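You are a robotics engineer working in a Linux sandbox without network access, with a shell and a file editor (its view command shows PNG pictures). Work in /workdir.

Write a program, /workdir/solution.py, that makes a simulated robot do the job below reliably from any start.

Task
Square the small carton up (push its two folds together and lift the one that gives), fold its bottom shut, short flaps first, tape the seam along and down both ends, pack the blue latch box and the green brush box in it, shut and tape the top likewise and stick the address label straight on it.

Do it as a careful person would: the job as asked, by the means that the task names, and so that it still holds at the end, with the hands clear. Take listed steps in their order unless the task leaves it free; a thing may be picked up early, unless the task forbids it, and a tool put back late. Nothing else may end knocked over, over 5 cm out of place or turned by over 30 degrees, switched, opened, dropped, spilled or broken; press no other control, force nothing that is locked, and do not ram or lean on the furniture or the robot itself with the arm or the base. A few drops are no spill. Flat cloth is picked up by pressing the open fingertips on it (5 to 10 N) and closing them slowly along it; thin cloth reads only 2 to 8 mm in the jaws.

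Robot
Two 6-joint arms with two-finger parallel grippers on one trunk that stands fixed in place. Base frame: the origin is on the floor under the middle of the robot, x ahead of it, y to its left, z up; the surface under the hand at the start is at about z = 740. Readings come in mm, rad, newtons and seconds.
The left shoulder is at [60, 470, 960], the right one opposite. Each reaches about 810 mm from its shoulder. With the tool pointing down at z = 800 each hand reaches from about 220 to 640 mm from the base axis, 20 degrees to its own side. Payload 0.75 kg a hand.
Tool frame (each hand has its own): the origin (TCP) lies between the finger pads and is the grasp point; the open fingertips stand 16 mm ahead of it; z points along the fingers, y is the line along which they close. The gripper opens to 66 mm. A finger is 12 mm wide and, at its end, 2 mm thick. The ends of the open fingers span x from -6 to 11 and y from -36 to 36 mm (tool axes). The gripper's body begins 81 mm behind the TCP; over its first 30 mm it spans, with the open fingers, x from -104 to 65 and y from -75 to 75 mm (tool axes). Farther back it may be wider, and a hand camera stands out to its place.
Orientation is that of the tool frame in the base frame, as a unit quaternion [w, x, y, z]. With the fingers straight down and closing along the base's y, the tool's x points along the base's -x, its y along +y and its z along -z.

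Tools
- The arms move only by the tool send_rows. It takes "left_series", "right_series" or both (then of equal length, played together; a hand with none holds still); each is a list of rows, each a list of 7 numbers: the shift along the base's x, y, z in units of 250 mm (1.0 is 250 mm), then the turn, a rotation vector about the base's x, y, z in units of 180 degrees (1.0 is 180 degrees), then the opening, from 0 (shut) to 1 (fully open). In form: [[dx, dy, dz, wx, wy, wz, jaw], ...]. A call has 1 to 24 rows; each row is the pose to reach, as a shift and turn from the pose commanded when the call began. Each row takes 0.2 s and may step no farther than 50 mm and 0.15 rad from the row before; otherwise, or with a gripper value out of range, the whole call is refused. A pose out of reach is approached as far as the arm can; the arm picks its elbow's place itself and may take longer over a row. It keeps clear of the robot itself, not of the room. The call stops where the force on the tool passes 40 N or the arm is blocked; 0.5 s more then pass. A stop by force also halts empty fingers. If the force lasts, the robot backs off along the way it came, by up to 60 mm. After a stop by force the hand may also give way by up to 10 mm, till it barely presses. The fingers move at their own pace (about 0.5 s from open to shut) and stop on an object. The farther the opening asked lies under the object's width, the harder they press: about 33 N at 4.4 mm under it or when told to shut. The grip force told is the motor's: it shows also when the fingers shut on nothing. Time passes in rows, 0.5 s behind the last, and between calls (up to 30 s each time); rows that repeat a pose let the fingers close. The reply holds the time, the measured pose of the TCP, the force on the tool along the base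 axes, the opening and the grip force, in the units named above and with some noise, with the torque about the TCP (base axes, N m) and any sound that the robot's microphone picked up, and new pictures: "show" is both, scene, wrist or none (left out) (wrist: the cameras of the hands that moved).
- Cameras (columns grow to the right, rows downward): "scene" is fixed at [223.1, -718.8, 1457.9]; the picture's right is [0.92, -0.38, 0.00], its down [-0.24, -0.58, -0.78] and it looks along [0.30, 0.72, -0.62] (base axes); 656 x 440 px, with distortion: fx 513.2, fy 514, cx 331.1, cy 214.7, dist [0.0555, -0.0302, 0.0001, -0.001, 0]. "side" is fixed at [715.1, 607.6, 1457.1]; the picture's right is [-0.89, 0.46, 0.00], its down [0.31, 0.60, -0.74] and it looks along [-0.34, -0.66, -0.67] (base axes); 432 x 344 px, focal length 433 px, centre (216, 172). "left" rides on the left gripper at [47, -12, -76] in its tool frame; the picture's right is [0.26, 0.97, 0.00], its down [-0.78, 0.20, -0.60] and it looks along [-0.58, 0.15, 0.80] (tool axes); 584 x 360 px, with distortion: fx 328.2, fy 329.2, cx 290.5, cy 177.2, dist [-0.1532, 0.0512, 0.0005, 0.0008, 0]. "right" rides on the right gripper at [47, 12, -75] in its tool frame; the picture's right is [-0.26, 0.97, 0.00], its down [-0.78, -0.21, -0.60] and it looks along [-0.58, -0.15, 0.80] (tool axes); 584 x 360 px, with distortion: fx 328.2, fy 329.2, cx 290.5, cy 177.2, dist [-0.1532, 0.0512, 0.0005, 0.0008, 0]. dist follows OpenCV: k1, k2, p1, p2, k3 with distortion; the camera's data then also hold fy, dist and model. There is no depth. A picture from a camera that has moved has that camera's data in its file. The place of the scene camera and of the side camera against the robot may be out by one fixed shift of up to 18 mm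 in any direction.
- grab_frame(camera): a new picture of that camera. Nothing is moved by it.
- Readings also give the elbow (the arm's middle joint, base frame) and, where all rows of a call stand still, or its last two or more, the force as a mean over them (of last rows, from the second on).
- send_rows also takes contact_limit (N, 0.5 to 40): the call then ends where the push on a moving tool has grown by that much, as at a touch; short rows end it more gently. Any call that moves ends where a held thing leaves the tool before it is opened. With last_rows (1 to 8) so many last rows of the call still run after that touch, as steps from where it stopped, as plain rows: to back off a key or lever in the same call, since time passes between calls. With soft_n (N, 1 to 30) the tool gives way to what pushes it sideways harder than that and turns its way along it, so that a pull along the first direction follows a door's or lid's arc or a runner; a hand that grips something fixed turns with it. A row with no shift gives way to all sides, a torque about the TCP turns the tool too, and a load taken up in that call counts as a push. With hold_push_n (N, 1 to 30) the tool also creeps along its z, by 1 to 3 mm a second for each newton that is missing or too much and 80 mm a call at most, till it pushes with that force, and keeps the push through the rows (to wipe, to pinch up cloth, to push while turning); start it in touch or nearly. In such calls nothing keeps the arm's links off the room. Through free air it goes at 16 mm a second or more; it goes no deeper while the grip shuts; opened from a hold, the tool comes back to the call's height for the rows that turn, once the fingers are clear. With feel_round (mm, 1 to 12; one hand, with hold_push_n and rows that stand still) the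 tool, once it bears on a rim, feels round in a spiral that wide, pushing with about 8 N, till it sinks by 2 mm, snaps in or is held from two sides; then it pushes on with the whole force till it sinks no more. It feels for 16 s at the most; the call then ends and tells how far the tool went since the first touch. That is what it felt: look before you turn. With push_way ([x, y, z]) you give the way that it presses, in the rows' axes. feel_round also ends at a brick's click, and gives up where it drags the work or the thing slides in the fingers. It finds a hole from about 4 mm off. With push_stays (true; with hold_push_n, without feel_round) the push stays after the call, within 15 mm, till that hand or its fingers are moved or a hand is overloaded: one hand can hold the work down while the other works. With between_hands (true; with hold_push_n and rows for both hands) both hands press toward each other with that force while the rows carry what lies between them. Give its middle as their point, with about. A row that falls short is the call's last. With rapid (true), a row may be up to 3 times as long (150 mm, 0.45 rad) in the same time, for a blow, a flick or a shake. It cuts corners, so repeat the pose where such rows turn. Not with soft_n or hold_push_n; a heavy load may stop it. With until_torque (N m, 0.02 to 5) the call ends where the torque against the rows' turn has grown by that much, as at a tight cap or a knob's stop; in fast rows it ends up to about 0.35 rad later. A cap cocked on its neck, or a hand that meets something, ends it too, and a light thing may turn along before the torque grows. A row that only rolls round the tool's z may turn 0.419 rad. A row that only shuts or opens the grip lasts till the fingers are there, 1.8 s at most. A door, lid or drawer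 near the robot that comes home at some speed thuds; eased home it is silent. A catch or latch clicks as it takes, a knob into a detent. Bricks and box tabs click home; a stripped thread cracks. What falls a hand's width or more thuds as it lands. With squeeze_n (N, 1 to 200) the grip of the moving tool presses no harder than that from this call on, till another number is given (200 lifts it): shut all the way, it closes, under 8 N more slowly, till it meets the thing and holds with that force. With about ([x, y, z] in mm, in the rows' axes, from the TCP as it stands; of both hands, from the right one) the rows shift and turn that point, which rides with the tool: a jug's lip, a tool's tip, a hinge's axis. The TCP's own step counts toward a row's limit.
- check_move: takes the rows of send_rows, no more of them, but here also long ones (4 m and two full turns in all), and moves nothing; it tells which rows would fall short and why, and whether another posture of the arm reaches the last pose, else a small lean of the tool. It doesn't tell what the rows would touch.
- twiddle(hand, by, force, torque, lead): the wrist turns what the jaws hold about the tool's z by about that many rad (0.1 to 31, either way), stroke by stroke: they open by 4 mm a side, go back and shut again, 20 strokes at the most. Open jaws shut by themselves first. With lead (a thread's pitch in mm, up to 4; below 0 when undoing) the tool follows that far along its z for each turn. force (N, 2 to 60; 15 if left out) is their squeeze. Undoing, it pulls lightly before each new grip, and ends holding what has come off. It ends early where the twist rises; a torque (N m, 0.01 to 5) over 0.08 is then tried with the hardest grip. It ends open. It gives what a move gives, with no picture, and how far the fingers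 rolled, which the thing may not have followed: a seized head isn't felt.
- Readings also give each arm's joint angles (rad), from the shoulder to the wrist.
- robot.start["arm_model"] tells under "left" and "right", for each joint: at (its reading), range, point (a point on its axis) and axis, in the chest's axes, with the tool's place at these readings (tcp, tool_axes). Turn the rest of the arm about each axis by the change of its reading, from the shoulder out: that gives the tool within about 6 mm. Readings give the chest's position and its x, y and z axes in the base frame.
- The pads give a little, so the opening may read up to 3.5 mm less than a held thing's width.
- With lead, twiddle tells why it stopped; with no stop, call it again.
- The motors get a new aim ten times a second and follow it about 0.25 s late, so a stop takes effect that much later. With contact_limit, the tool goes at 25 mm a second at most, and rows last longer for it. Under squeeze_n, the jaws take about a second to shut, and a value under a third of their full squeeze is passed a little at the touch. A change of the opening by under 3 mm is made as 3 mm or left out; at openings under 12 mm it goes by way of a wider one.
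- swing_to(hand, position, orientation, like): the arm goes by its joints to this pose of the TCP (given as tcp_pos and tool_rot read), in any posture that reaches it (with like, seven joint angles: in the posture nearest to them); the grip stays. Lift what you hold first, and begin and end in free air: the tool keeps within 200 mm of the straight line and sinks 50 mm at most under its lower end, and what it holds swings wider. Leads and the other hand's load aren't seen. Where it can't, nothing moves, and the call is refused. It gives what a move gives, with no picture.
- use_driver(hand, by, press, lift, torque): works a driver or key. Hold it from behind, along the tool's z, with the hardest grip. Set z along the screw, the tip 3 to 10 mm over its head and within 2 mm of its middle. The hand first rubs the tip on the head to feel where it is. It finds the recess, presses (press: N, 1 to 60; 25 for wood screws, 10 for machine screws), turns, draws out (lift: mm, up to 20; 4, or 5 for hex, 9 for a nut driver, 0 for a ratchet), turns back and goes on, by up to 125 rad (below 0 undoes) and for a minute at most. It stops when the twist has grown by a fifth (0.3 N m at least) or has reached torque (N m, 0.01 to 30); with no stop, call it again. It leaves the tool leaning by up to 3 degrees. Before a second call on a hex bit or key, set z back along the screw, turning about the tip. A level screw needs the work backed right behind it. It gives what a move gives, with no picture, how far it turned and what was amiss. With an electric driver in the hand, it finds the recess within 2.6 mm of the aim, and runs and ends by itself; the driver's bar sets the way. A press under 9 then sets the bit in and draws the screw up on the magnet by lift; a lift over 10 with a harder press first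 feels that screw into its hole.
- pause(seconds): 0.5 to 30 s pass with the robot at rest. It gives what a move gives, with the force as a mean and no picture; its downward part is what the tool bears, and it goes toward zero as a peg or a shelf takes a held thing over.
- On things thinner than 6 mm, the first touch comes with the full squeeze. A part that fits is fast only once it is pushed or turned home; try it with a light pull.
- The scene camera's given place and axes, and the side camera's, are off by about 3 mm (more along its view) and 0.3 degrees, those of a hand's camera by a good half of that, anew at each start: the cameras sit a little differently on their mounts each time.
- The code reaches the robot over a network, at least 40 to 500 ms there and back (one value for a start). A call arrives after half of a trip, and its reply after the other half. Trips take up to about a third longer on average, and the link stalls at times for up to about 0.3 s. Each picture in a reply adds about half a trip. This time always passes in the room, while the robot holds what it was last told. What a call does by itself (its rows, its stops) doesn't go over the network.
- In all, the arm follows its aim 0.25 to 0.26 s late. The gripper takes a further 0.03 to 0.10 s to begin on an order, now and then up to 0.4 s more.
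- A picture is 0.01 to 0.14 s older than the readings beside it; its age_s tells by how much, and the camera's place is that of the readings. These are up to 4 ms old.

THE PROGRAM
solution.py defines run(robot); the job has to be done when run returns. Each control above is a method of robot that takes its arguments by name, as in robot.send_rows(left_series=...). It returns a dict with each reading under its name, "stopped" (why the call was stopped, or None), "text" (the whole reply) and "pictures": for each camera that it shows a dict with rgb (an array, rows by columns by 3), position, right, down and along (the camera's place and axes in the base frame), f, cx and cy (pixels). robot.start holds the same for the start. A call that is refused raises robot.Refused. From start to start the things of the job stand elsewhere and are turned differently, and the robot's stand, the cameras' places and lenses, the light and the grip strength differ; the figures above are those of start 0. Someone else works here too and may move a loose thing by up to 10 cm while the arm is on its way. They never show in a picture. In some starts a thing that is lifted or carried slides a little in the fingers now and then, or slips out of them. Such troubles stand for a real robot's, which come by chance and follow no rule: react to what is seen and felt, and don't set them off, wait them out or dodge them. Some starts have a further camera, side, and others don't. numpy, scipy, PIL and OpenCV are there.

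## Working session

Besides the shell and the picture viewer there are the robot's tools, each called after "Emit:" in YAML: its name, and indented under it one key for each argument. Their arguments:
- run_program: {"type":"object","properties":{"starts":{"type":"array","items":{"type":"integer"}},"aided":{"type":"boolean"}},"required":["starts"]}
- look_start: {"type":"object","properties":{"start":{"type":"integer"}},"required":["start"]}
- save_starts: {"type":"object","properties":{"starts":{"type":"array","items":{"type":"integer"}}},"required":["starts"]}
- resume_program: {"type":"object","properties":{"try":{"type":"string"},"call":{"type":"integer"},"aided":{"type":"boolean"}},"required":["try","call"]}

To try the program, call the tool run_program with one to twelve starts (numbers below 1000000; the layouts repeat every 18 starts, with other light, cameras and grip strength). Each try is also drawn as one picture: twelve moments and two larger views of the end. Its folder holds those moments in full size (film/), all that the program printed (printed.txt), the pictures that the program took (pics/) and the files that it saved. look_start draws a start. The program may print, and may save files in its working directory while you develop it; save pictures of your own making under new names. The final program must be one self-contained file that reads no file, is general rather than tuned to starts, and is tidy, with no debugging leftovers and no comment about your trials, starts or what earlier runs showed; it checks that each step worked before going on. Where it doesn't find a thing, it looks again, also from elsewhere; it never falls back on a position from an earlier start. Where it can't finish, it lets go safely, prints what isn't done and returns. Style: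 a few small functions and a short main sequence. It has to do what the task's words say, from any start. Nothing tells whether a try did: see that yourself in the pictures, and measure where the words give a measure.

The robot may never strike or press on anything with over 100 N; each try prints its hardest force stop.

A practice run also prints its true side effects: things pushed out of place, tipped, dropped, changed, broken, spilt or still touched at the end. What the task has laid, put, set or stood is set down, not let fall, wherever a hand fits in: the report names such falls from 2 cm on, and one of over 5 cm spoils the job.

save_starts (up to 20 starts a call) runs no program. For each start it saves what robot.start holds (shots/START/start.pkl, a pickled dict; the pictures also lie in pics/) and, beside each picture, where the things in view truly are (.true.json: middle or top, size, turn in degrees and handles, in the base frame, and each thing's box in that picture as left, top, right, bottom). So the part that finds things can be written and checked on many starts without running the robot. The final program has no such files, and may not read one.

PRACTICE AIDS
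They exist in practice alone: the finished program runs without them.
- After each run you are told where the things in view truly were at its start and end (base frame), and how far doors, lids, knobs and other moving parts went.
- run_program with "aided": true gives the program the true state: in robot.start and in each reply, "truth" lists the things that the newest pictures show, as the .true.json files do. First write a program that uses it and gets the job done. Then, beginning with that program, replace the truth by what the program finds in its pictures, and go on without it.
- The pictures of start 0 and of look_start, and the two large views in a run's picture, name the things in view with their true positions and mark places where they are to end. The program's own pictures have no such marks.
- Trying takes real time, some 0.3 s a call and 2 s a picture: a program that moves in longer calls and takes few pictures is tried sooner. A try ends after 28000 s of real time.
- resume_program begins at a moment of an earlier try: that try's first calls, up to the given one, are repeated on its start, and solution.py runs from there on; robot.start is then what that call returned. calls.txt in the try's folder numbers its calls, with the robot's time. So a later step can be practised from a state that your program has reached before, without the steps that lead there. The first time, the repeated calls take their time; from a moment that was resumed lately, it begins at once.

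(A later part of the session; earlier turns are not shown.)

```bash
cd /workdir/dev && for f in e15 e16 e17 e18 e19 e22 e23 e24 e25; do echo "#### $f"; cat $f.py; done; grep -n "def touch" -A22 core.py
```

```text
#### e15
def run(robot):
    b = begin(robot)
    for a in b.arm.values(): a.settle()
    snap(b, 'scene'); c, hd = work(b, (368, -65, 866.3), 136); d = flat(hd); f = -d; zt = c[2] + 54.2
    G = rz(math.radians(10)); o = vec(459, -476, 769) - G @ vec(-141.5, 50.5, 0)
    T = lambda a, z, g: gun_hand(vec(c[0], c[1], zt + z) + a * d, gun_axes(f, g))
    take_gun(b, o, G, f, T(-170, -30, 88)); snap(b, 'scene', 'side')
    H = lambda up: tip(vec(c[0], c[1], zt + up) + 10 * d, tilt(hd + 180, 40, 180))
    b.swing({'left': H(85)}, {'left': 1}); b.trim('left'); b.move({'left': H(35)}, 10); b.move({'left': H(0)}, 5, {'left': .5}, push={'left': -16 * Z}); say(b, 'roof', ['left']); mark(b, 'roof', c=c, hd=hd)
    b.move({'right': T(-145, -55, 85)}, 15); b.trim('right'); b.move({'right': T(-125.5, -55, 85)}, 4, push={'right': 4 * d}); say(b, 'wall'); log(gun_true(b)); snap(b, 'scene')
    b.move({'right': T(-125.5, -8, 88)}, 5); say(b, 'up'); snap(b, 'scene'); log(gun_true(b))
    b.move({'right': [T(-121, 6, 90), T(-108, 12, 93)]}, 4, push={'right': 3 * d - 6 * Z}); say(b, 'corner'); log(gun_true(b))
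    b.move({'right': T(-60, 12, 97)}, 5, push={'right': 2 * d - 10 * Z}); say(b, 'on top'); snap(b, 'scene', 'side'); log(gun_true(b)); news(b); mark(b, 'ontop', c=c, hd=hd)
#### e16
def run(robot):
    b = begin(robot); r = b.right; r.mass, r.point = in_tool(vec(-115, 48, 0)), in_tool(vec(0, 0, 0))
    snap(b, 'scene'); c, hd = vec(366, -66, 866.3), 136; d = flat(hd); f = -d; zt = c[2] + 54.2
    T = lambda a, z, g: gun_hand(vec(c[0], c[1], zt + z) + a * d, gun_axes(f, g))
    def go(tag, pts, speed, push, cams=()):
        b.move({'right': [T(*p) for p in pts]}, speed, push={'right': push}); say(b, tag, ['right'], 0); log(gun_true(b), state(b)); snap(b, *cams) if cams else 0
    b.move({'right': T(-150, -55, 110)}, 15); b.trim('right')
    go('wall', [(-122, -55, 110)], 4, 7 * d); b.take(b.robot.pause(seconds=1)); snap(b, 'side')
    go('up1', [(-122, -35, 110)], 4, 7 * d); go('up2', [(-122, -8, 110)], 4, 7 * d, ['side'])
    go('over', [(-122, 8, 105), (-114, 16, 100), (-95, 16, 98)], 4, 2 * d); go('press', [(-85, 12, 98)], 4, 2 * d - 12 * Z, ['side', 'scene'])
    go('on top', [(-50, 12, 100)], 5, 3 * d - 12 * Z, ['side', 'scene']); news(b); mark(b, 'ontop', c=c, hd=hd)
#### e17
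def run(robot):
    b = begin(robot); r = b.right; r.weight = 5.2
    snap(b, 'scene'); c, hd = vec(367, -65, 866.3), 137; d = flat(hd); n = flat(hd - 90); f = -d; zt = c[2] + 54.2; o = vec(c[0], c[1], zt)
    T = lambda a, z, g: gun_hand(o + z * Z + a * d, gun_axes(f, g))
    def go(tag, pts, speed, push, cams=()):
        b.move({'right': [T(*p) for p in pts]}, speed, push={'right': push}); p = where(r, r.point) - o
        log('#%d %s roller a%.0f n%.0f z%.0f F%s' % (b.robot.n, tag, p @ d, p @ n, p[2], r.force), gun_true(b)); snap(b, *cams) if cams else 0
    b.shift({'left': 25 * Z}, 10, push={'left': 0 * Z})
    S = lambda up, out=0: tip(o + up * Z + (60 + out) * n + 10 * d, tilt(hd + 120, 42, 0))
    b.shift({'left': 30 * Z + 50 * d + 40 * n}, 25); b.swing({'left': S(50, 30)}, {'left': 0}); b.move({'left': S(12)}, 15); b.move({'left': S(0)}, 4, push={'left': -16 * Z})
    go('mid', [(30, 12, 92)], 10, -10 * Z); go('tilt', [(75, 12, 50)], 10, -8 * Z); go('end', [(100, 12, 35)], 8, -7 * Z); mark(b, 'end')
    go('corner', [(112, 11, 33), (122, 3, 31), (127, -10, 30)], 4, -2 * d); go('wall', [(125, -18, 30)], 4, -7 * d)
    go('down', [(124, -46, 30)], 5, -7 * d, ['scene']); mark(b, 'down')
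    for g in (45, 52, 58, 64, 70, 76, 82):
        go('cut%d' % g, [(125, -46, g)], 6, -4 * d)
        if 'snap' in b.reply['text']: break
    snap(b, 'scene'); go('back', [(140, -50, g)], 4, 0 * d); go('away', [(160, -46, g)], 10, 0 * d, ['scene', 'side']); mark(b, 'cut')
#### e18
def run(robot):
    b = begin(robot); r = b.right; r.weight = 4.5
    snap(b, 'scene'); c, hd = vec(367, -65, 866.3), 137; d = flat(hd); n = flat(hd - 90); f = -d; zt = c[2] + 54.2; o = vec(c[0], c[1], zt); A = np.array([d, n, Z])
    def go(tag, pts, speed, push, cams=()):
        b.move({'right': [gun_pose(o + z * Z + a * d, gun_axes(f, g), push) for a, z, g in pts]}, speed, push={'right': push}); p = A @ (roller(b) - o)
        log('#%d %s roller' % (b.robot.n, tag), p, 'true', A @ (true_roller(b) - o), r.force, gun_true(b)[-24:]); snap(b, *cams) if cams else 0
        return p
    top = go('light', [(100, 12, 30)], 6, -3.5 * Z)[2]
    for a in range(108, 150, 6):
        p = go('feel', [(a, 12, 30)], 4, -3.5 * Z)
        if p[2] < top - 9: break
    go('corner', [(a + 2, top - 30, 30)], 4, -2 * d - Z); p = go('wall', [(a, top - 32, 30)], 4, -7 * d); z = top - 57
    p = go('down', [(p[0], z, 30)], 5, -7 * d, ['scene']); a = p[0]; z += top - 57 - p[2]; mark(b, 'down', a=a, z=z)
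    for g in (45, 52, 58, 64, 70, 76, 82):
        go('cut%d' % g, [(a, z, g)], 6, -3 * d)
        if 'snap' in b.reply['text']: break
    snap(b, 'scene'); go('back', [(a + 8, z - 12, g)], 3, 0 * d); go('away', [(a + 30, z - 10, g)], 10, 0 * d, ['scene', 'side']); mark(b, 'cut')
#### e19
def put_gun(b, o, G, f):
    r = b.right; up = lambda z: gun_hand(o + z * Z, G)
    p = up(280)[0]; yaw = math.degrees(math.atan2(f[1], f[0]) - math.atan2(G[1, 1], G[0, 1])) % 360; G1 = G @ rot(Y, 45)
    to = gun_hand(vec(480, -190, 930), gun_axes(f, 88))
    b.move({'right': [gun_hand(where(r, r.point) + 100 * Z, gun_axes(f, 70)), to]}, 25); say(b, 'over', ['right'], 0); log(gun_true(b))
    b.move({'right': [(p + t * (to[0] - p) * vec(.7, .7, 1), rot(Z, yaw * t) @ G1 @ GRIP[1]) for t in (1, .75, .5, .25, 0)] + [up(170), up(40)]}, 20); b.trim('right'); say(b, 'above', ['right'], 0); snap(b, 'scene'); log(gun_true(b), thing(b, 'yellow tape gun'))
    r.weight = 0; b.move({'right': up(0)}, 5); say(b, 'down', ['right'], 0); log(gun_true(b), thing(b, 'yellow tape gun'))
    b.grip('right', 1); log(thing(b, 'yellow tape gun')); b.move({'right': up(110)}, 20); r.point = TIP * Z; snap(b, 'right'); log(thing(b, 'yellow tape gun'))
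def clamp_pose(h, c, hd, roll, lean, out=0):
    d = flat(hd); s = sg[h]; R = rot(d, roll); k = math.radians(lean)
    return tip(c + s * (113.5 + out) * d, frame(-s * d * math.cos(k) - R @ Z * math.sin(k), -R @ flat(hd + 90) * s))
def turn_over(b, c, hd, way=1):
    P = lambda dz, hd, roll, lean, out=0, dx=0: {h: clamp_pose(h, vec(c[0] + dx, c[1], 844 + dz), hd, way * roll, lean, out) for h in HANDS}
    W = lambda pts: {h: [P(*p)[h] for p in pts] for h in HANDS}
    press = lambda hd, f: {h: -sg[h] * f * flat(hd) for h in HANDS}
    b.swing(P(90, hd, 0, 60, 30), {h: 1 for h in HANDS}); b.move(P(0, hd, 0, 55, 20), 20); b.trim(*HANDS); say(b, 'ready')
    b.move(P(0, hd, 0, 55, 7), 4, push=press(hd, 9)); say(b, 'clamped'); snap(b, 'scene')
    b.move(P(25, hd, 0, 55, 7), 8); say(b, 'lifted')
    b.move(W([(80, 115, 0, 50, 6), (80, 95, 0, 45, 6)]), 12, push=press(95, 9)); say(b, 'yawed')
    b.move(W([(80, 95, 0, 15, 3), (80, 95, 90, 0, 0)]), 14); say(b, 'half'); snap(b, 'scene')
    b.move(W([(80, 95, 180, -15, 2), (70, 95, 180, -45, 4)]), 14); say(b, 'rolled'); snap(b, 'scene')
    b.move(W([(-15, 95, 180, -50, 4)]), 14); b.move(W([(-30, 95, 180, -50, 4)]), 5); say(b, 'down')
    b.move(W([(-28, 95, 180, -50, 22)]), 6, push=press(95, 0)); b.move(W([(130, 95, 180, -60, 30)]), 30); snap(b, 'scene', 'side'); say(b, 'clear')
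def run(robot):
    b = begin(robot); r, l = b.right, b.left
    c, hd = vec(367, -65, 866.3), 137; d = flat(hd); n = flat(hd - 90); f = -d
    G = rz(math.radians(10)); o = vec(459, -476, 769) - G @ vec(-141.5, 50.5, 0)
    b.shift({'left': 25 * Z}, 10, push={'left': 0 * Z}); b.shift({'left': 60 * Z + 130 * n + 30 * d}, 30, jaws={'left': 1})
    put_gun(b, o, G, f); mark(b, 'gunback')
    b.swing({'left': look_pose('left', c + 260 * d + 190 * Z + 40 * n, c + 113 * d + 20 * Z, Z)}); snap(b, 'left', 'scene')
    mark(b, 'looked')
    turn_over(b, c, hd, 1); mark(b, 'upright')
#### e22
def corner_pose(h, p, hd, yaw, roll, lean, out=0):
    d, n, s, k = flat(hd), flat(hd - 90), sg[h], math.radians(lean); w = unit(d + n)
    R = rot(Z, yaw) @ rot(113.5 * d + 78.5 * n, roll)
    return tip(p + s * R @ (113.5 * d + 78.5 * n + (out - 33) * w), R @ frame(-s * w * math.cos(k) - Z * math.sin(k), s * np.cross(Z, w)))
def turn_over(b, c, hd, way=-1, yaw=-10):
    P = lambda z, yaw, roll, lean, out=0: {h: corner_pose(h, vec(c[0], c[1], z), hd, yaw, way * roll, lean, out) for h in HANDS}
    W = lambda pts: {h: [P(*p)[h] for p in pts] for h in HANDS}
    press = lambda yaw, f: {h: -sg[h] * f * flat(hd - 34.7 + yaw) for h in HANDS}
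    b.swing(P(940, 0, 0, 45, 60), {h: 1 for h in HANDS}); b.move(P(844, 0, 0, 30, 45), 20); b.trim(*HANDS); say(b, 'ready')
    b.move(P(844, 0, 0, 30, 2), 6, push=press(0, 14)); say(b, 'clamped')
    b.move(P(870, 0, 0, 30, 2), 8); say(b, 'lifted')
    b.move(W([(955, 0, 0, 10, 0), (955, 0, 90, 0, 0)]), 11); say(b, 'half'); snap(b, 'scene'); assert not b.reply['stopped']
    b.move(W([(955, 0, 180, -10, 0), (835, yaw, 180, -35, 2)]), 11, push=press(yaw, 14)); say(b, 'rolled')
    b.move(W([(814, yaw, 180, -35, 2)]), 5); say(b, 'down')
    b.move(W([(816, yaw, 180, -35, 12)]), 6, push=press(yaw, 0)); b.move(W([(816, yaw, 180, -35, 50), (960, yaw, 180, -55, 60)]), 30, {h: 1 for h in HANDS}); snap(b, 'scene'); say(b, 'clear')
def carry(b, c, hd, to, hd2):
    P = lambda c, hd, up: tip(c - 76.75 * flat(hd - 90) + (50.7 + 30 + up) * Z, frame(-Z, -flat(hd - 90)))
    b.swing({'right': P(c, hd, 70)}, {'right': .8}); b.move({'right': P(c, hd, 0)}, 15); b.grip('right', 0); say(b, 'pinched', ['right'])
    b.move({'right': [P(c, hd, 12), P((c + to) / 2, (hd + hd2) / 2, 12), P(to, hd2, 12), P(to, hd2, 0)]}, 15); b.grip('right', .6); say(b, 'carried', ['right']); b.move({'right': P(to, hd2, 70)})
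def run(robot):
    b = begin(robot); c, hd = vec(369, -65, 866.3), 136
    turn_over(b, c, hd); mark(b, 'upright'); assert DRY or cframe(b)[1][2, 2] > .99
    c, hd = work(b, (369, -65, 794.2), 57); to = vec(350, -10, 794.2); c[2] = 794.2
    b.move({'left': tip(vec(330, 220, 980), tilt(-60, 20))})
    carry(b, c, hd, to, 137); snap(b, 'scene'); c, hd = work(b, to, 137); c[2] = 794.2
    splay(b, c, hd); mark(b, 'splayed')
    c, hd = work(b, to, 137); c[2] = 794.2; b.move({'right': tip(vec(380, -300, 1000), tilt(40, 10))})
    for name, a in (('green brush box', 32), ('blue latch box', -20)): pack(b, name, c, hd, a)
    mark(b, 'packed')
    to = vec(372, -65, 794.2); crease(b, c, hd, to); c = to; mark(b, 'creased'); longs(b, c, hd); snap(b, 'scene'); mark(b, 'longs')
def pack(b, name, c, hd, a):
    t = b.robot.truth[name]; p = vec(*t['centre']); half = t['size'][2] / 2; d, n = flat(hd), flat(hd - 90)
    x = flat(t['yaw'] + (90 if t['size'][1] > t['size'][0] else 0)); x *= np.sign(x @ (SHOULDER['left'] - p + 200 * X))
    H = lambda p, x: tip(p + (half - 14) * Z, frame(-Z * math.cos(.21) - x * math.sin(.21), np.cross(-Z, x)))
    b.swing({'left': H(p + 110 * Z, x)}, {'left': 1}); snap(b, 'left'); b.move({'left': H(p + 40 * Z, x)}, 25); b.trim('left'); b.move({'left': H(p, x)}, 12); b.grip('left', 0); say(b, 'grip', ['left'], 0)
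    to = vec(c[0], c[1], 747 + half) + a * d - 13 * n
    b.move({'left': [H(p + 190 * Z, x), H(to + 190 * Z, n), H(to + 110 * Z, n)]}, 25); b.trim('left'); say(b, 'over', ['left'], 0); log(thing(b, name))
    b.move({'left': [H(to + 15 * Z, n)]}, 15); b.move({'left': H(to, n)}, 5); say(b, 'down', ['left']); snap(b, 'scene'); b.grip('left', (b.left.gap + 7) / 66); b.move({'left': H(to + 170 * Z, n)}, 20); snap(b, 'scene')
    t = b.robot.truth[name]; log(name, np.array([d, n, Z]) @ (vec(*t['centre']) - c), t['yaw'], state(b))
#### e23
def run(robot):
    b = begin(robot); c, hd = vec(369, -65, 866.3), 136; d, n = flat(hd), flat(hd - 90); zt = 920.5; l = b.left
    u = X; E = vec(493, 220, 814.5)
    def H(p, u, pitch): return tip(p, frame(u * math.cos(math.radians(pitch)) - Z * math.sin(math.radians(pitch)), Z))
    def tell(tag):
        t = {t['name']: t for t in b.reply['truth']}.get('address label')
        log('#%d' % b.robot.n, tag, l.tip, l.gap, l.force, t and {k: v for k, v in t.items() if k not in ('name', 'box')}, b.robot.truth['label feeder']['centre'])
    b.swing({'left': tip(vec(330, 200, 1000), tilt(-40, 20))}); b.swing({'left': look_pose('left', E + vec(-110, 0, 130), E + 20 * X, Z)}); snap(b, 'left')
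    Q = E + 17 * u
    b.swing({'left': H(Q - 35 * u + 50 * Z, u, 55)}, {'left': .7}); b.trim('left'); snap(b, 'left'); b.move({'left': H(Q - 3 * Z, u, 55)}, 10); tell('in'); snap(b, 'left'); mark(b, 'in')
    b.grip('left', 0); tell('grip'); snap(b, 'left', 'side')
    b.move({'left': H(Q + 10 * u + 40 * Z, u, 55)}, 5); tell('peel1'); snap(b, 'side')
    b.move({'left': H(Q + 20 * u + 130 * Z, u, 55)}, 8); tell('peel2'); snap(b, 'side', 'scene')
    P = vec(c[0], c[1], zt) + 35 * n + 40 * d
    b.move({'left': [H(Q + 230 * Z, u, 55), H(P + 120 * Z, -d, 22)]}, 20); b.trim('left'); tell('over'); snap(b, 'side', 'scene', 'left'); mark(b, 'over')
    b.move({'left': H(P + 50 * Z, -d, 22)}, 10); tell('50'); snap(b, 'scene')
#### e24
def run(robot):
    b = begin(robot); c, hd = vec(368, -64, 920.5), 136; d, n = flat(hd), flat(hd - 90); l = b.left; A = np.array([d, n, Z])
    def H(a, z, pitch=22): return tip(c + a * d + 35 * n + z * Z, frame(-d * math.cos(math.radians(pitch)) - Z * math.sin(math.radians(pitch)), Z))
    W = lambda a, z: tip(c + a * d + 35 * n + z * Z, tilt(hd - 60, 30, 0))
    def tell(tag):
        t = {t['name']: t for t in b.reply['truth']}.get('address label')
        log('#%d' % b.robot.n, tag, A @ (l.tip - c), l.gap, l.force, 'R', A @ (b.right.tip - c), t and (A @ (vec(*t['centre']) - c), t['yaw'], t['tilt'], t['foot_top_z']))
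    b.move({'left': H(25, 65)}, 12); b.trim('left'); tell('65'); b.move({'left': H(25, 50)}, 5); tell('50')
    b.move({'left': [H(32, 35), H(37, 20), H(39, 7)]}, 5); tell('laid'); snap(b, 'side')
    b.swing({'right': W(-35, 70)}, {'right': 0}); b.move({'right': W(-35, 10)}, 15); b.move({'right': W(-35, 0)}, 4, push={'right': -6 * Z}); b.move({'right': W(0, 0)}, 6); tell('pressed'); mark(b, 'pressed')
    b.move({'left': H(39, 9)}, 5); b.grip('left', .15); tell('open'); b.move({'left': H(50, 9)}, 4); tell('out1'); b.move({'left': H(75, 12)}, 5); tell('out2'); snap(b, 'side')
    b.move({'left': H(150, 60)}, 20); tell('away')
    b.move({'right': [W(52, 0), W(-52, 0)]}, 8); tell('wiped'); b.move({'right': W(-52, 60)}, 15, push={'right': 0 * Z}); b.shift({'right': -150 * n}, 30); snap(b, 'side', 'scene'); tell('done')
#### e25
def run(robot):
    b = begin(robot); r = b.right
    for a in b.arm.values(): a.offset = np.zeros(6); a.aim = a.q.copy()
    def C():
        t = b.robot.truth['small carton']; return vec(*t['centre']), t['yaw']
    def tell(tag): log('#%d' % b.robot.n, tag, r.tip, r.force, *C())
    c, yaw = C(); p = c + 75 * flat(yaw); p[2] = 752
    b.swing({'right': tip(p + 150 * Z, tilt(30, 0))}, {'right': 1}); snap(b, 'scene', 'right')
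    for lean, roll, jaw in ((0, 0, 1), (0, 0, .3), (4, 90, 1), (6, 0, 1), (6, 180, 1)):
        R = tilt(30, lean, roll) @ rz(0) if roll != 180 else tilt(210, lean, 180)
        c, yaw = C(); p = c + 75 * flat(yaw); p[2] = 752
        b.move({'right': tip(p + 25 * Z, R)}, 25, {'right': jaw}); b.move({'right': tip(p, R)}, 5, push={'right': -9 * Z}); tell('press %s' % ((lean, roll, jaw),))
        b.move({'right': tip(p + vec(-20, 15, 0), R)}, 5); tell('  drag'); b.move({'right': tip(p + vec(-20, 15, 25), R)}, 10, push={'right': 0 * Z})
    c, yaw = C(); e3 = flat(yaw + 90); p = c + 75 * flat(yaw); p[2] = 740; R = tilt(yaw + 90, 15, 0)
    b.move({'right': [tip(p + 150 * e3 + 50 * Z, R), tip(p + 150 * e3 + 15 * Z, R)]}, 20, {'right': 1}); b.move({'right': tip(p + 150 * e3, R)}, 4, push={'right': -3 * Z}); tell('behind'); snap(b, 'right')
    for k in (100, 50, 0): b.move({'right': tip(p + k * e3, R)}, 8); tell('  pull')
    snap(b, 'scene')
```

```bash
cd /workdir && grep -h -E "before|in |grip|down|open|out" runs/019_start13/log.txt | cut -c1-230 | head; grep -h -v "^   names" runs/031_start13/log.txt | cut -c1-200 | head -30;  grep -h -E "roller" runs/035_start13/log.txt | cut -c1-150; grep -h -E "z0|down|at |in |lift" runs/016_start13/log.txt | cut -c1-220
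```

```text
#36 before 76s L(386 250 956) e(6 0 6) F(0 -1 0) g0 R(310 -81 895) e(0 0 0) F(-1 -4 1) g66 w87 b[0 0 0 0] t[? 0 0 0] c(449 -75 818) h90 e1z0.02 e2z1.00 e3z0.00
#39 in 81s L(386 250 956) e(6 0 6) F(0 0 -1) g0 R(421 -80 892) e(0 0 -3) F(-1 -3 0) g66 w86 b[0 0 0 0] t[1 0 0 0] c(460 -75 818) h90 e1z0.02 e2z1.00 e3z-0.00
#40 grip 83s L(386 250 956) e(6 0 6) F(1 0 0) g0 R(421 -80 893) e(0 0 -2) F(-1 -2 1) g2 w86 b[0 0 0 0] t[1 0 0 0] c(461 -75 818) h90 e1z0.02 e2z1.00 e3z0.00
#49 down 102s L(386 250 956) e(6 0 6) F(0 -1 0) g0 R(380 -164 902) e(-1 1 6) F(2 4 2) g2 w86 b[0 0 0 0] t[1 0 0 0] c(405 -91 866) h-16 e1z0.00 e2z-0.00 e3z-1.00
#52 open 105s L(386 250 956) e(6 0 6) F(1 0 0) g0 R(380 -164 902) e(0 0 6) F(-2 0 0) g39 w86 b[0 0 0 0] t[1 ? 0 0] c(405 -91 866) h-16 e1z0.00 e2z-0.00 e3z-1.00
#53 out 108s L(386 250 956) e(6 0 6) F(1 0 0) g0 R(382 -163 1016) e(2 1 0) F(0 -2 -3) g39 w86 b[0 0 0 0] t[1 ? 0 0] c(405 -91 866) h-16 e1z0.00 e2z-0.00 e3z-1.00
  #107 heard: rip
#107 wall 255s R(529 -203 1022) e(0 0 -1) F(9 -2 -3) g22 
   gun off [ 0.3 -8.5 -6.3] skew -2.7 gamma -3.6 T[-132. -180. 1010.] w91 b[93 94 90 90] t[? 0 0 2] c(367 -65 866) h-43 e1z-0.00 e2z-0.00 e3z-1.00
#110 up1 259s R(528 -202 1040) e(0 2 -4) F(3 -3 -6) g22 
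   gun off [ 0.4 -9.7 -6.1] skew -2.4 gamma -4.8 T[ 23. 165. 985.] w91 b[93 94 90 90] t[1 ? 0 2] c(367 -66 866) h-43 e1z0.00 e2z0.00 e3z-1.00
  #111 heard: rip
#111 up2 262s R(528 -202 1066) e(-1 2 -4) F(4 -3 -6) g22 
   gun off [  1.2 -10.4  -6.5] skew -2.2 gamma -5.1 T[  81.  227. 1028.] w91 b[93 94 90 90] t[1 ? 0 2] c(367 -66 866) h-43 e1z0.00 e2z0.00 e3z-1.00
#113 over 268s R(484 -156 1107) e(0 4 -3) F(5 1 -1) g21 
   gun off [ 1.8 -6.4 -4.8] skew -1.8 gamma -1.3 T[ -95. -165. -135.] w91 b[93 94 90 90] t[1 ? 0 2] c(367 -65 866) h-43 e1z0.00 e2z0.00 e3z-1.00
  #114 heard: rip
#114 press 270s R(474 -153 1104) e(-3 1 -2) F(0 -2 4) g21 
   gun off [ 2.  -5.1 -3.4] skew -1.3 gamma +0.1 T[  54.  293. -371.] w91 b[93 94 90 90] t[1 ? 0 2] c(367 -65 866) h-43 e1z0.00 e2z0.00 e3z-1.00
  #117 heard: rip
#117 on top 274s R(452 -131 1101) e(-4 2 -3) F(1 0 4) g21 
   gun off [ 2.  -4.2 -3.5] skew -1.2 gamma +0.7 T[  -2.   86. -317.] w91 b[93 94 90 90] t[1 ? 0 2] c(367 -65 866) h-43 e1z0.00 e2z0.00 e3z-1.00
== mark ontop call 119
#131 light roller [100.1  -3.1   6.2] true [92.4 -2.1 10.7] [-1.1  8.2  0.8] 4.1 T[ -26. -242.  160.]
#132 feel roller [105.3  -3.4   9.3] true [99.5 -1.9 10.7] [-2.1  9.1  1.2] 3.6 T[  22. -254.  329.]
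#133 feel roller [111.2  -1.7  10.5] true [107.5   1.6   9.7] [-1.1 10.6  2.1] 3.0 T[  10. -298.  398.]
#134 feel roller [129.5  -4.8  -3. ] true [123.3  -2.3  -2. ] [  0.7 -11.9  -6.6] 1.0 T[ -16.  235. -288.]
#135 corner roller [130.4  -5.2 -35.2] true [124.   -1.9 -34.8] [-5.4 11.  -2.1] 0.7 T[  43. -278. -640.]
#136 wall roller [122.7  -5.3 -31.4] true [123.3  -1.  -37.2] [-6.5 13.6 -2.7]  T[   49.  -200. -1132.]
#137 down roller [122.8  -6.1 -53. ] true [123.   -2.3 -58.9] [-3.2 -8.5 -5.4]  T[ -100.   246. -1188.]
#139 cut45 roller [113.2  -5.2 -54.2] true [122.6  -2.9 -65.9] [-1.5  6.1 -5.5] 6.0 T[  47.   74. -421.]
#140 cut52 roller [114.3  -4.9 -50.4] true [123.6  -1.6 -60.6] [-1.4  6.7 -3. ] 5.4 T[  -8.  112. -384.]
#142 back roller [130.   -4.9 -63.8] true [142.1  -4.  -74.4] [-0.5  1.4 -3.9] 5.8 T[  16. -112. -273.]
#143 away roller [152.4  -4.1 -61.7] true [166.1   0.3 -72.6] [ 0.4 -3.  -5. ] 6.0 T[ -30.   36. -253.]
#6 down 12s L(445 69 739) e(0 -1 3) F(-4 4 6) g0 R(448 -299 745) e(1 1 4) F(-6 -3 8) g66 w2 b[0 ? 0 0] t[0 ? 0 0] C(445 -55 742) y-90 t0
z0 736.1471952779854
#9 at 8.6 17s L(445 56 740) e(0 0 2) F(-1 1 2) g0 R(448 -287 753) e(-1 0 -4) F(0 0 -2) g66 w2 b[0 ? 0 0] t[0 ? 0 0] C(445 -55 742) y-90 t0
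#10 in 10.5 19s L(447 58 740) e(2 2 2) F(-1 4 2) g0 R(449 -281 755) e(0 -6 -2) F(-4 -6 0) g66 w2 b[0 ? 0 0] t[0 ? -0 0] C(446 -52 742) y-90 t0
#11 in 9.2 21s L(451 58 740) e(12 14 2) F(-2 17 9) g0 R(453 -280 753) e(4 -22 -4) F(-6 -18 0) g66 w2 b[0 ? 0 0] t[0 ? 0 0] C(450 -52 742) y-90 t0
#12 lift 24s L(451 58 740) e(12 14 2) F(-2 16 8) g0 R(453 -277 777) e(4 -22 -10) F(-2 -16 0) g66 w11.3 b[0 ? 0 0] t[0 ? 0 0] C(450 -52 742) y-90 t0
```

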